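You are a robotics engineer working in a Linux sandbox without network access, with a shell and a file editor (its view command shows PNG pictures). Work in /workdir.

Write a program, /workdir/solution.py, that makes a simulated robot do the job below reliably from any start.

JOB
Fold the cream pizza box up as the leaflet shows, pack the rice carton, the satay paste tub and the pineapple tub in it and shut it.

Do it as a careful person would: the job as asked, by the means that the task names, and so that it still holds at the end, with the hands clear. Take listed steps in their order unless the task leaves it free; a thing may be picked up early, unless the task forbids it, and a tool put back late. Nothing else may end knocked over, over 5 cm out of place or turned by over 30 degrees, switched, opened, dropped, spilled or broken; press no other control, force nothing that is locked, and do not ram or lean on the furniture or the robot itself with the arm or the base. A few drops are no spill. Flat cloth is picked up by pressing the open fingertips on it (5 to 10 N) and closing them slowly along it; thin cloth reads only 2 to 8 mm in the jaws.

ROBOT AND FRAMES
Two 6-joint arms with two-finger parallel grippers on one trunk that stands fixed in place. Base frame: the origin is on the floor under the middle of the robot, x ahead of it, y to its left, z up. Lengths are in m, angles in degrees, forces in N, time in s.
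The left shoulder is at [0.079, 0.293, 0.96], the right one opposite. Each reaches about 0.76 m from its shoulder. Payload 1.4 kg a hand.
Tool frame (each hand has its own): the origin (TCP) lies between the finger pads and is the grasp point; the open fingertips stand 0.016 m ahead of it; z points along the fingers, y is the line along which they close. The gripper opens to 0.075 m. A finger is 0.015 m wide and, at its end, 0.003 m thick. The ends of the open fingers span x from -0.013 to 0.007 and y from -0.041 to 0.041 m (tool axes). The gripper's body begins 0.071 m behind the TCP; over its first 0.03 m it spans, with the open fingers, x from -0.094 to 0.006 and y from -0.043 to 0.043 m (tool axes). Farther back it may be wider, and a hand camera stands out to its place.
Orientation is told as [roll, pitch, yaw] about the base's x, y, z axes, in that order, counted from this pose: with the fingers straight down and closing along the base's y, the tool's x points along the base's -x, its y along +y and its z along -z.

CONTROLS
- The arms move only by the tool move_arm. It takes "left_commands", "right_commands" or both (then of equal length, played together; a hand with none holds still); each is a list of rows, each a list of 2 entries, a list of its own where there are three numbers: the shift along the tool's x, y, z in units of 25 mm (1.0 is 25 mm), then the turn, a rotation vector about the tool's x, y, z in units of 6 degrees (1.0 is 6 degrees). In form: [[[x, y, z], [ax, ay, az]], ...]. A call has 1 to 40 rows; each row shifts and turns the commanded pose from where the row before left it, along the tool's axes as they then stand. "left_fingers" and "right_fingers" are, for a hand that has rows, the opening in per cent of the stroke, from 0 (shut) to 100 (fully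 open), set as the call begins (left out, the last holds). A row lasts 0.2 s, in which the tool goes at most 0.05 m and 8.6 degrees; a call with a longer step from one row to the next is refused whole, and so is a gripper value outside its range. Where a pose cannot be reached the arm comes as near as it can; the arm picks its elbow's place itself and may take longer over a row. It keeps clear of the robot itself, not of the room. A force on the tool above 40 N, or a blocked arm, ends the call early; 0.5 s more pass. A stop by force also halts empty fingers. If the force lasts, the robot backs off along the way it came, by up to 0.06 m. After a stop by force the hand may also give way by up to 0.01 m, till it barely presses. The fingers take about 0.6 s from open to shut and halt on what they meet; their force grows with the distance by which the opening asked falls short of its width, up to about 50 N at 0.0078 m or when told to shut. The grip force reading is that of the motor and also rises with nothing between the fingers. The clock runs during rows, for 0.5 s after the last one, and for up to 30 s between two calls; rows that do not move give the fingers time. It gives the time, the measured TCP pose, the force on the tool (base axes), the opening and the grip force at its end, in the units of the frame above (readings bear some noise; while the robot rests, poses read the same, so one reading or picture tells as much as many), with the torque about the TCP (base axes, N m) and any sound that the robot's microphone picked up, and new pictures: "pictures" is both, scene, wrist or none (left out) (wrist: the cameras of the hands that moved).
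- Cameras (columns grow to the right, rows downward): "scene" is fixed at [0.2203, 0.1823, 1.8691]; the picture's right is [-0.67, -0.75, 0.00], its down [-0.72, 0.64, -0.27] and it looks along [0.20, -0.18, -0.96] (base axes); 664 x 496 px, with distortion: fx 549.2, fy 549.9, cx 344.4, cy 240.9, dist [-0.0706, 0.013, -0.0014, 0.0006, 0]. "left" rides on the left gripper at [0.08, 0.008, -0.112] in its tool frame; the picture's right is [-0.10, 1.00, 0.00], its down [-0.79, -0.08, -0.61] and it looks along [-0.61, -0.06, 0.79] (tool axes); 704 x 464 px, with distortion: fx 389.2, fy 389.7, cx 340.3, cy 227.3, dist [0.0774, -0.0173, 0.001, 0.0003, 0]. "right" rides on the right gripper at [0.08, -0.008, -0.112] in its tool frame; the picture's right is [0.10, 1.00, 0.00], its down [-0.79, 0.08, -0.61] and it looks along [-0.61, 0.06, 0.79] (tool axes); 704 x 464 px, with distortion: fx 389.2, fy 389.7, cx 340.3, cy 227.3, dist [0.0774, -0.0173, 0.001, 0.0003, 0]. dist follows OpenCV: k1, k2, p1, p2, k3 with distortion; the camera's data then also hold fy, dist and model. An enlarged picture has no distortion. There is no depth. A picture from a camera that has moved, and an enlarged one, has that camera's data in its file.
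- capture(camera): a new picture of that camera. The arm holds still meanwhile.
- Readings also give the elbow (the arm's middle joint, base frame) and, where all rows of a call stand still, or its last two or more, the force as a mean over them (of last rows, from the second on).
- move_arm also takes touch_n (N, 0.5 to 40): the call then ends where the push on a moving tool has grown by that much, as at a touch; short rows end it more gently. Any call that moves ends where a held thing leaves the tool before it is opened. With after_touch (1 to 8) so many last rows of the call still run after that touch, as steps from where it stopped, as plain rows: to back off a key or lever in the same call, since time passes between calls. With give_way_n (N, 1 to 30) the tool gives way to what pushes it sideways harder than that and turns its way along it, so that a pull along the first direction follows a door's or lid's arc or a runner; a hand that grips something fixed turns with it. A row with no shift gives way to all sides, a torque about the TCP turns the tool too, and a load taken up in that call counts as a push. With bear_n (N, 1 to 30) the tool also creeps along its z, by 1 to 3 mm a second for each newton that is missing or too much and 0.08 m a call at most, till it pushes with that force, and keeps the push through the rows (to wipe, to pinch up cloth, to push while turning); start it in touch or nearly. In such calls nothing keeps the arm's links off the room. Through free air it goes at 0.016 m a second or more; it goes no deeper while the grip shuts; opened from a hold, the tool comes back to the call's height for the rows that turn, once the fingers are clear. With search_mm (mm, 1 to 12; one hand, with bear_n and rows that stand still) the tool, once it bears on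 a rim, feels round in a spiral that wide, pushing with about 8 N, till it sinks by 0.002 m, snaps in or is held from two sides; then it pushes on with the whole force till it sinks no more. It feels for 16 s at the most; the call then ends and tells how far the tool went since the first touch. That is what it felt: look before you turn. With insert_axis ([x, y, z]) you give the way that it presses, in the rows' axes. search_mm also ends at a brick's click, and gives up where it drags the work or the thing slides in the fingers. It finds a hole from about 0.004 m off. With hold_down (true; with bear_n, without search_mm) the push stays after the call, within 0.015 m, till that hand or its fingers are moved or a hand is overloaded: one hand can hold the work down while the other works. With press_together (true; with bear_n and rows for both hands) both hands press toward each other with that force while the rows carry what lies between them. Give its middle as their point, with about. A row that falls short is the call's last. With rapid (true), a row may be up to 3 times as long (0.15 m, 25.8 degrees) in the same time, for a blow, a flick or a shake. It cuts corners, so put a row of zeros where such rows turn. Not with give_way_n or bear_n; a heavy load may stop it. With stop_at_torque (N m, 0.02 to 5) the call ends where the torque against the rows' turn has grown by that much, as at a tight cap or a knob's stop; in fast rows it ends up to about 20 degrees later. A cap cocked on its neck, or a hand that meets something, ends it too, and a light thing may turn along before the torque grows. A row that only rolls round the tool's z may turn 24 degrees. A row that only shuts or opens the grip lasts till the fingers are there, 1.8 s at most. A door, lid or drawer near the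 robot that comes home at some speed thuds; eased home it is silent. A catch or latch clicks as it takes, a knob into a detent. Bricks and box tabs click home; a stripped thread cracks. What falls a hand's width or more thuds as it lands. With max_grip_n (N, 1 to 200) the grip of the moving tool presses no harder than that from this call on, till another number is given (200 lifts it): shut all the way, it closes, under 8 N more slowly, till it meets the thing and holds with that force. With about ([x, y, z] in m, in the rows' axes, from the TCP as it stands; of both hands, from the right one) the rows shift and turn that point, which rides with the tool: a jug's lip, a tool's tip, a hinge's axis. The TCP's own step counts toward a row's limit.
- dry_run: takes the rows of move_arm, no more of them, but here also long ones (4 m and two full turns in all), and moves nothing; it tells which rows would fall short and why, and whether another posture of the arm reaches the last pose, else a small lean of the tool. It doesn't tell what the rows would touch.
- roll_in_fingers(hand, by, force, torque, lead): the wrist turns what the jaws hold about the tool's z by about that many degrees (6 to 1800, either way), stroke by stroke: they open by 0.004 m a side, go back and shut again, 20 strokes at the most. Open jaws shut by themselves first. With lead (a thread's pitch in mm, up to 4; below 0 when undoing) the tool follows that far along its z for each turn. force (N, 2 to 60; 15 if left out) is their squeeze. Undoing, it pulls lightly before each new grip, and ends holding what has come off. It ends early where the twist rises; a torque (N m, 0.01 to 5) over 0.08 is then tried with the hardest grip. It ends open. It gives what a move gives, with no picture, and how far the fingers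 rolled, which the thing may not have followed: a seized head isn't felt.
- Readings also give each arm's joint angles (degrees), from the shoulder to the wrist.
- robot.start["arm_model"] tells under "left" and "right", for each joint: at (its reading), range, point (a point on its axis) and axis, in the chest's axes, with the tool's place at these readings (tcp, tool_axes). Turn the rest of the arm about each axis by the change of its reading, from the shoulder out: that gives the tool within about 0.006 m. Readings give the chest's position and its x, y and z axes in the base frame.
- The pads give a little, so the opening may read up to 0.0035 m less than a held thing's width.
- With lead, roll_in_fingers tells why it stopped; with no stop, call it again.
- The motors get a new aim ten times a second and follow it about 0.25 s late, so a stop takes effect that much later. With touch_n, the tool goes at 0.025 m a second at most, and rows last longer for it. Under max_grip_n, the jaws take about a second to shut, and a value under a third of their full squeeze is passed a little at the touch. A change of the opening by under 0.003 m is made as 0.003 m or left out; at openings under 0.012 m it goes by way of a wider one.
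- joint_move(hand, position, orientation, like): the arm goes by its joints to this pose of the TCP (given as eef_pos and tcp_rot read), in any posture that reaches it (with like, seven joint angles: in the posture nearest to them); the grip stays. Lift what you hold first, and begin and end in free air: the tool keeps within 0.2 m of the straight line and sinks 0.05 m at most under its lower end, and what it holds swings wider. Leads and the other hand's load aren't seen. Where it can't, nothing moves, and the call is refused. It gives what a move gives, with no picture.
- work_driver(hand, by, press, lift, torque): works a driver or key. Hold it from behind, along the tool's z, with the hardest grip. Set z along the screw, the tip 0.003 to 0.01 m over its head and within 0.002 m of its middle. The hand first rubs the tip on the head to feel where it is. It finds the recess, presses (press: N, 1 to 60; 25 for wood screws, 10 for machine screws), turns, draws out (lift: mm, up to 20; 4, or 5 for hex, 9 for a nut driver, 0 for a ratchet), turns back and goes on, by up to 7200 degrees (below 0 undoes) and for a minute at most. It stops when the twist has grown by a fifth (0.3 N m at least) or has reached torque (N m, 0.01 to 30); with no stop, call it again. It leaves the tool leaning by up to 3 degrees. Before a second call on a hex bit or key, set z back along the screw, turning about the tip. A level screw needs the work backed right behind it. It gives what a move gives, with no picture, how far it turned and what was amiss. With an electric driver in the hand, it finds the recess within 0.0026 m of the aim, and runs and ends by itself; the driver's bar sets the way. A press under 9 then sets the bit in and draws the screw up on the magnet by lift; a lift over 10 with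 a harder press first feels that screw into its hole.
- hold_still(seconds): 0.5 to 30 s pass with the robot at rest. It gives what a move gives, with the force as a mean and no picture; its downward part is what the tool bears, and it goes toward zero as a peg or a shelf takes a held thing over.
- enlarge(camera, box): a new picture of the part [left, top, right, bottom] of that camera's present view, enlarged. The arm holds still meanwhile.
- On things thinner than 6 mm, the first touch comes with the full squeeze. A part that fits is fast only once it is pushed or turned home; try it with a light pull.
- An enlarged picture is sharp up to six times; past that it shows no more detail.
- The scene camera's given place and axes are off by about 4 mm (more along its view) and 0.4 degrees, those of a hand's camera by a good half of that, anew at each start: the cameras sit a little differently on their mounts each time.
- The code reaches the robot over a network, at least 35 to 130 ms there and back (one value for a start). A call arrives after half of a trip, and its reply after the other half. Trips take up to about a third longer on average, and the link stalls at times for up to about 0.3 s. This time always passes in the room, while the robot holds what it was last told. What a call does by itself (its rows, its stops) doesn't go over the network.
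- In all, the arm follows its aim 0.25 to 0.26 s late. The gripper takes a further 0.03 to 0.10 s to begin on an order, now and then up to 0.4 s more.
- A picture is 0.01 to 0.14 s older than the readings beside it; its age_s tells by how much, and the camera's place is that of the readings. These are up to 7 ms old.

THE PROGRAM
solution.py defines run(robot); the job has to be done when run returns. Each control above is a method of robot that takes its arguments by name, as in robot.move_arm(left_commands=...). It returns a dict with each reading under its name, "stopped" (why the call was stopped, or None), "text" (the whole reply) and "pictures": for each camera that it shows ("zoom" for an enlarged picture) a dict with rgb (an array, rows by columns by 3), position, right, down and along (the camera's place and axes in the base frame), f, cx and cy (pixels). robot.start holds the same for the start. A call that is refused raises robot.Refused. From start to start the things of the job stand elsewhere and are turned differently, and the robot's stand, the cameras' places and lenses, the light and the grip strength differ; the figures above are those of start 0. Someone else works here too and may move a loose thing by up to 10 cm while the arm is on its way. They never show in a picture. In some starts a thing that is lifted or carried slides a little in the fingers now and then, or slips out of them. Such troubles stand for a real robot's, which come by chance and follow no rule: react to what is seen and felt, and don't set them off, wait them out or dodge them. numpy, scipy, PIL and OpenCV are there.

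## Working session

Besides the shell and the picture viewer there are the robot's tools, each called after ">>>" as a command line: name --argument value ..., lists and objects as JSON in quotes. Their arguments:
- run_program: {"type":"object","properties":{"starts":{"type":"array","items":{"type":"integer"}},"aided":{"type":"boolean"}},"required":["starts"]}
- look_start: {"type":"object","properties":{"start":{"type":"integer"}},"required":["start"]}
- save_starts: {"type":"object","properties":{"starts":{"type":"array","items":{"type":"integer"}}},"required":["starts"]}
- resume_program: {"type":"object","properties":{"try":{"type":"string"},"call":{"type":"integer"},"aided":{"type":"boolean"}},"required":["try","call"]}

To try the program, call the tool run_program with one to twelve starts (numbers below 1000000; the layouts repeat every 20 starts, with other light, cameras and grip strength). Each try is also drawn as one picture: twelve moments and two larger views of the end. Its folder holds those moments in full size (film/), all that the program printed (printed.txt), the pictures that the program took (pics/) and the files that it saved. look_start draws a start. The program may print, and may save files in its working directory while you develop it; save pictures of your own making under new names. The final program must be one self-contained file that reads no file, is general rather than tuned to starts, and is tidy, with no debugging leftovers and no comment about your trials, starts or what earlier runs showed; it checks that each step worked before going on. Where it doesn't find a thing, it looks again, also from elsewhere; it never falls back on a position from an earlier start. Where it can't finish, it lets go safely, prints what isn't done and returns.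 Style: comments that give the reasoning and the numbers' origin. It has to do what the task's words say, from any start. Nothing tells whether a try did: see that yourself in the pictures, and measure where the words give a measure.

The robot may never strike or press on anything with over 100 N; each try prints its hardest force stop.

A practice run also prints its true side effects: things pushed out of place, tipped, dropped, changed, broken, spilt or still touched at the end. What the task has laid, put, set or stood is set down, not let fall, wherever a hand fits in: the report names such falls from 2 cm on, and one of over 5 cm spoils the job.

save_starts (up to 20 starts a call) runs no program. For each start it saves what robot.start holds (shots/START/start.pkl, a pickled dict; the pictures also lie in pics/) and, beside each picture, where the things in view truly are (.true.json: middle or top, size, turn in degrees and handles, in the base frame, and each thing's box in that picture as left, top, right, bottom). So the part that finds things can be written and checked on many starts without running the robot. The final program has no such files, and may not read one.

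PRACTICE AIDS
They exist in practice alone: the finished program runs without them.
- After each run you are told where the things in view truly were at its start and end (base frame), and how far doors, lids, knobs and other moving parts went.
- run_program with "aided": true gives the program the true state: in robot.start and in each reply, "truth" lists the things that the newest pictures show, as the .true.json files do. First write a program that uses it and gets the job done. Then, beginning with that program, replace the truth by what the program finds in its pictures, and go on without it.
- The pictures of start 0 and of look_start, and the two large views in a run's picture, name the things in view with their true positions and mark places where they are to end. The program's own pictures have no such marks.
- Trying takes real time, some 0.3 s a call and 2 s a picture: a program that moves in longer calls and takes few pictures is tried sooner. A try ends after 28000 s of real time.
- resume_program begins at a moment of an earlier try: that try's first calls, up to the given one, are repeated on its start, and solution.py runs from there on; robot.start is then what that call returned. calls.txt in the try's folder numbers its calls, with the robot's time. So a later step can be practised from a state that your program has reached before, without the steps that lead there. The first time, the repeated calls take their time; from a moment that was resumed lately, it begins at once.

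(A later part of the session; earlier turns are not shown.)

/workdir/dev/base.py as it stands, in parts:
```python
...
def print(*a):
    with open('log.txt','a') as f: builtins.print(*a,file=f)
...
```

View /workdir/start0/pics/000_scene.png

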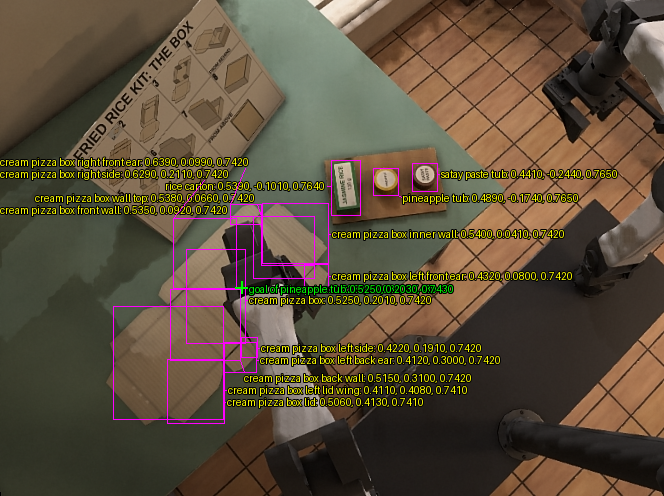

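```bash
cd /workdir; cat dev/e3.py dev/e4.py dev/e6.py; ls v | head -80; ls runs; python3 -c "
import json;d=json.load(open('shots/14/pics/'+[f for f in __import__('os').listdir('shots/14/pics') if 'scene.true' in f][0]));print(d if isinstance(d,list) else {k:(v if k!='things' else None) for k,v in d.items()})
for t in (d if isinstance(d,list) else d['things']): print(t)"
```

```text
def run(robot):
    b=Bot(robot); F=Frame(b.T['box']['centre'],b.T['box']['yaw'])
    tipL=[0,0,.016]
    RL=tool(unit([0.15,-0.9,-1]),[-0.5,1,0])
    b.go('left',at(F.P(5,35,60),RL,tipL),RL,0)
    b.go('left',at(F.P(5,35,3),RL,tipL)); b.show('left')
    p,R=b.pose('left')
    b.go('left',*pushing('left',p,R,A([0,0,-18]),tipL),step=0.01); b.show('left')
    Y=-70
    for n,(t,push,down,top) in enumerate([(12,5,2,50),(12,6,2,60)]):
        print('--- try',t,push,down)
        RR=tool(F.ex*sind(t)-UP*cosd(t),-F.ey); tip=[0,.0375,.016]
        b.go('right',at(F.P(-132,Y,60),RR,tip),RR,100)
        b.go('right',at(F.P(-130,Y,-7),RR,tip)); b.show('right')
        p,R=b.pose('right'); x0,_,z0=F.inv(p+R@A(tip)); print('tip',x0,z0)
        def cmd(x,z,fx,fz): return pushing('right',at(F.P(x,Y,z),RR,tip),RR,F.ex*fx+UP*fz,tip)
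        b.play({'right':[cmd(x,z0-2,0,0) for x in np.arange(-126,-100,4)]}); b.show('right')
        p,R=b.pose('right'); x0,_,z0=F.inv(p+R@A(tip)); print('tip',x0,z0)
        b.play({'right':[cmd(x0,z0,push,-down*k) for k in (1,1)]}); b.show('right')
        b.crop('right',[380,140,520,232],f'r{n}_1');b.angles()
        p,R=b.pose('right'); x0,_,z0=F.inv(p+R@A(tip)); print('tip',x0,z0)
        for a0 in range(0,top,20):
          b.play({'right':[cmd(x0+45-45*cosd(a),z0+45*sind(a),push*cosd(a)+1.5*sind(a),-push*sind(a)+1.5*cosd(a)) for a in np.arange(a0,a0+21,5)]},pictures='wrist'); b.show('right')
          b.save(f'r{n}_{a0}',b.last['pictures']['right']);b.angles()
          p,R=b.pose('right'); print('   tip',F.inv(p+R@A(tip)))
        b.go('right',at(F.P(-150,Y,60),RR,tip),RR,pictures='wrist'); b.angles('released')
        F=Frame(b.T['box']['centre'],b.T['box']['yaw'])
        if b.T['left side']['now']>8: break
    else: return
    for k in range(2):
        robot.hold_still(seconds=5); b.snap('right'); b.angles()
    for x in (-100,-90,-80,-70,-60,-50):
        b.go('right',*cmd(-135,10,0,0)); b.go('right',*cmd(-115,12,0,0),step=.005);  b.go('right',*cmd(x,25,0,0),step=.005,pictures='wrist'); b.show('right'); b.angles(str(x)); b.save(f's{x}',b.last['pictures']['right'])
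        b.go('right',*cmd(-135,25,0,0),pictures='wrist'); b.angles('released')
    for k in range(2):
        robot.hold_still(seconds=10); b.snap('right'); b.angles()
def run(robot):
    b=Bot(robot); F=Frame(b.T['box']['centre'],b.T['box']['yaw']); h='left'
    Y=0; XI=60
    def Rt(phi): return tool(F.ex*sind(phi)-UP*cosd(phi),F.ey)
    def cmd(phi,z,N,gap=.075,x=XI):
        tip=[0,-gap/2,.016]; R=Rt(phi); return pushing(h,at(F.P(x,Y,z),R,tip),R,-UP*N,tip)
    b.go(h,*cmd(0,80,0),100); b.snap(h,'r0')
    b.go(h,*cmd(-2,10,0),100); b.snap(h,'r1'); b.show(h)
    b.go(h,*cmd(-2,3,2),100,step=.003); b.show(h)
    b.go(h,*cmd(-2,3,10),100,step=.005); b.show(h); b.snap(h,'r2')
    b.play({h:[cmd(-2,3,10,.068)]*6},{h:0},max_grip_n=7); b.show(h); b.snap(h,'r3'); b.angles()
    print(b.last['text'])
    g=b.last[h+'_finger_gap']
    for k,(a0,a1) in enumerate([(0,10),(10,20),(20,30),(30,40)]):
        b.play({h:[cmd(a,3,12,b.last[h+'_finger_gap']) for a in np.arange(a0,a1+1,2.5)]},pictures='wrist'); b.show(h,str(a1)); b.angles(); b.save(f'r{4+k}',b.last['pictures'][h])
    b.play({h:[b.cmd[h]]*4},{h:100},pictures='wrist'); b.angles('opened'); b.save('r8',b.last['pictures'][h])
    b.go(h,*cmd(20,80,0),pictures='wrist'); b.angles('released'); b.save('r9',b.last['pictures'][h])
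    for k in range(2):
        robot.hold_still(seconds=8); b.snap(h); b.angles()
def run(robot):
    b=Bot(robot); F=Frame(b.T['box']['centre'],b.T['box']['yaw'])
    rng=np.random.default_rng(1); out=[]
    park={'left':([0.22,0.5,1.0],rpy(0,0,0)),'right':([0.22,-0.5,1.0],rpy(0,0,0))}
    b.go('right',*park['right'])
    for h in ('left','right'):
        n=0; sg=1 if h=='left' else -1
        while n<22:
            yaw=-sg*rng.uniform(-50,130); R=rv([rng.normal(),rng.normal(),0],rng.uniform(0,40))@rpy(0,0,yaw)
            look=R@unit([-0.45,0,0.89])
            if look[2]>-0.55: continue
            d=rng.uniform(0.2,0.3); tgt=F.P(rng.uniform(-60,60),rng.uniform(-110,110))
            p=tgt-look*d-R@A([0.08,0,-0.112])
            q,m,reach,L=ik(h,p,R)
            low=min((p+R@A(v))[2] for v in ([0,.04,.016],[0,-.04,.016],[-.1,.05,-.035],[-.1,-.05,-.035],[.1,0,-.1]))
            if m<6 or reach<0.02 or low<0.80 or L[3][0]<0.17 or max(p[0],L[3][0])>0.5 or (p+R@A([.1,0,-.11]))[0]<0.17: continue
            b.go(h,p,R,pictures='wrist'); n+=1
            out.append((h,{k:v for k,v in b.last.items() if k not in('text',)},b.cmd[h]))
        b.go(h,b.cmd[h][0]+UP*0.08); b.go(h,*park[h])
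    out.append(('scene',robot.capture(camera='scene'),None))
    pickle.dump((out,robot.start),open('cal.pkl','wb'))
blank.png
f0.png
f1.png
f10.png
f11.png
f12.png
f13.png
f14.png
f15.png
f16.png
f17.png
f18.png
f19.png
f2.png
f20.png
f21.png
f22.png
f23.png
f24.png
f25.png
f26.png
f27.png
f28.png
f29.png
f3.png
f30.png
f31.png
f32.png
f33.png
f34.png
f35.png
f36.png
f37.png
f38.png
f39.png
f4.png
f40.png
f41.png
f42.png
f43.png
f5.png
f6.png
f7.png
f8.png
f9.png
g.png
leaf.png
m0.png
m12.png
m18.png
m6.png
top.png
002_start14
003_start15
004_start11
005_start11
006_start11
007_start11
008_start11
009_start11
010_start16
011_start11
012_start15
013_start10
013_start14
{'time_s': 0.0, 'things': None}
{'name': 'cream pizza box', 'centre': [0.385, 0.036, 0.742], 'size': [0.163, 0.173, 0.003], 'yaw': -4.0, 'tilt': 0, 'foot_top_z': [0.74, 0.743], 'box': [211, 227, 360, 363]}
{'name': 'rice carton', 'centre': [0.541, -0.269, 0.764], 'size': [0.11, 0.05, 0.03], 'yaw': -99.0, 'tilt': 0, 'foot_top_z': [0.749, 0.779]}
{'name': 'cream pizza box inside', 'top': [0.385, 0.038, 0.743], 'size': [0.136, 0.136], 'yaw': -4.0}
{'name': 'satay paste tub', 'centre': [0.37, -0.243, 0.765], 'size': [0.052, 0.052, 0.033], 'yaw': -99.0, 'tilt': 0, 'foot_top_z': [0.749, 0.782], 'box': [416, 371, 454, 409]}
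{'name': 'pineapple tub', 'centre': [0.454, -0.256, 0.765], 'size': [0.052, 0.052, 0.033], 'yaw': -99.0, 'tilt': 0, 'foot_top_z': [0.749, 0.782]}
{'name': 'cream pizza box left side', 'centre': [0.281, 0.043, 0.742], 'moves': 'turns', 'axis': [0.07, 1.0, 0.0], 'pivot': [0.303, 0.041, 0.742], 'now': -0.0, 'shut_open': [90.0, 0.0], 'box': [194, 299, 295, 386]}
{'name': 'cream pizza box left back ear', 'centre': [0.288, 0.151, 0.742], 'handles': [[0.299, 0.17, 0.742]], 'moves': 'turns', 'axis': [1.0, -0.07, 0.0], 'pivot': [0.286, 0.126, 0.742], 'now': -0.0, 'shut_open': [90.0, 0.0], 'box': [174, 282, 211, 319]}
{'name': 'rice kit board', 'centre': [0.454, -0.256, 0.744], 'size': [0.15, 0.25, 0.009], 'yaw': -99.0, 'tilt': 0, 'foot_top_z': [0.74, 0.749], 'box': [378, 263, 485, 432]}
{'name': 'cream pizza box back wall', 'centre': [0.392, 0.145, 0.742], 'moves': 'turns', 'axis': [1.0, -0.07, 0.0], 'pivot': [0.39, 0.122, 0.742], 'now': -0.0, 'shut_open': [90.0, 0.0], 'box': [190, 228, 258, 297]}
{'name': 'cream pizza box inner wall', 'centre': [0.374, -0.124, 0.742], 'handles': [[0.373, -0.138, 0.741]], 'moves': 'turns', 'axis': [-1.0, 0.07, 0.0], 'pivot': [0.376, -0.102, 0.742], 'now': 0.0, 'shut_open': [90.0, 0.0], 'box': [325, 301, 406, 397]}
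{'name': 'cream pizza box wall top', 'centre': [0.376, -0.099, 0.742], 'moves': 'turns', 'axis': [-1.0, 0.07, 0.0], 'pivot': [0.376, -0.095, 0.742], 'now': 0.0, 'shut_open': [90.0, 0.0], 'box': [321, 299, 385, 382]}
{'name': 'cream pizza box left front ear', 'centre': [0.274, -0.069, 0.742], 'handles': [[0.281, -0.091, 0.742]], 'moves': 'turns', 'axis': [-1.0, 0.07, 0.0], 'pivot': [0.275, -0.04, 0.742], 'now': -0.0, 'shut_open': [90.0, 0.0], 'box': [278, 363, 324, 402]}
{'name': 'cream pizza box front wall', 'centre': [0.377, -0.073, 0.742], 'moves': 'turns', 'axis': [-1.0, 0.07, 0.0], 'pivot': [0.379, -0.051, 0.742], 'now': -0.0, 'shut_open': [90.0, 0.0], 'box': [296, 281, 384, 382]}
{'name': 'cream pizza box right side', 'centre': [0.489, 0.029, 0.742], 'moves': 'turns', 'axis': [-0.07, -1.0, 0.0], 'pivot': [0.466, 0.03, 0.742], 'now': -0.0, 'shut_open': [90.0, 0.0], 'box': [283, 202, 374, 279]}
{'name': 'cream pizza box left lid wing', 'centre': [0.305, 0.258, 0.741], 'handles': [[0.294, 0.269, 0.741]], 'moves': 'turns', 'axis': [0.07, 1.0, 0.0], 'pivot': [0.322, 0.254, 0.741], 'now': 0.0, 'shut_open': [90.0, 0.0], 'box': [113, 225, 188, 283]}
{'name': 'cream pizza box right back ear', 'centre': [0.496, 0.137, 0.742], 'handles': [[0.493, 0.157, 0.742]], 'moves': 'turns', 'axis': [1.0, -0.07, 0.0], 'pivot': [0.495, 0.112, 0.742], 'now': -0.0, 'shut_open': [90.0, 0.0], 'box': [272, 192, 292, 203]}
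```

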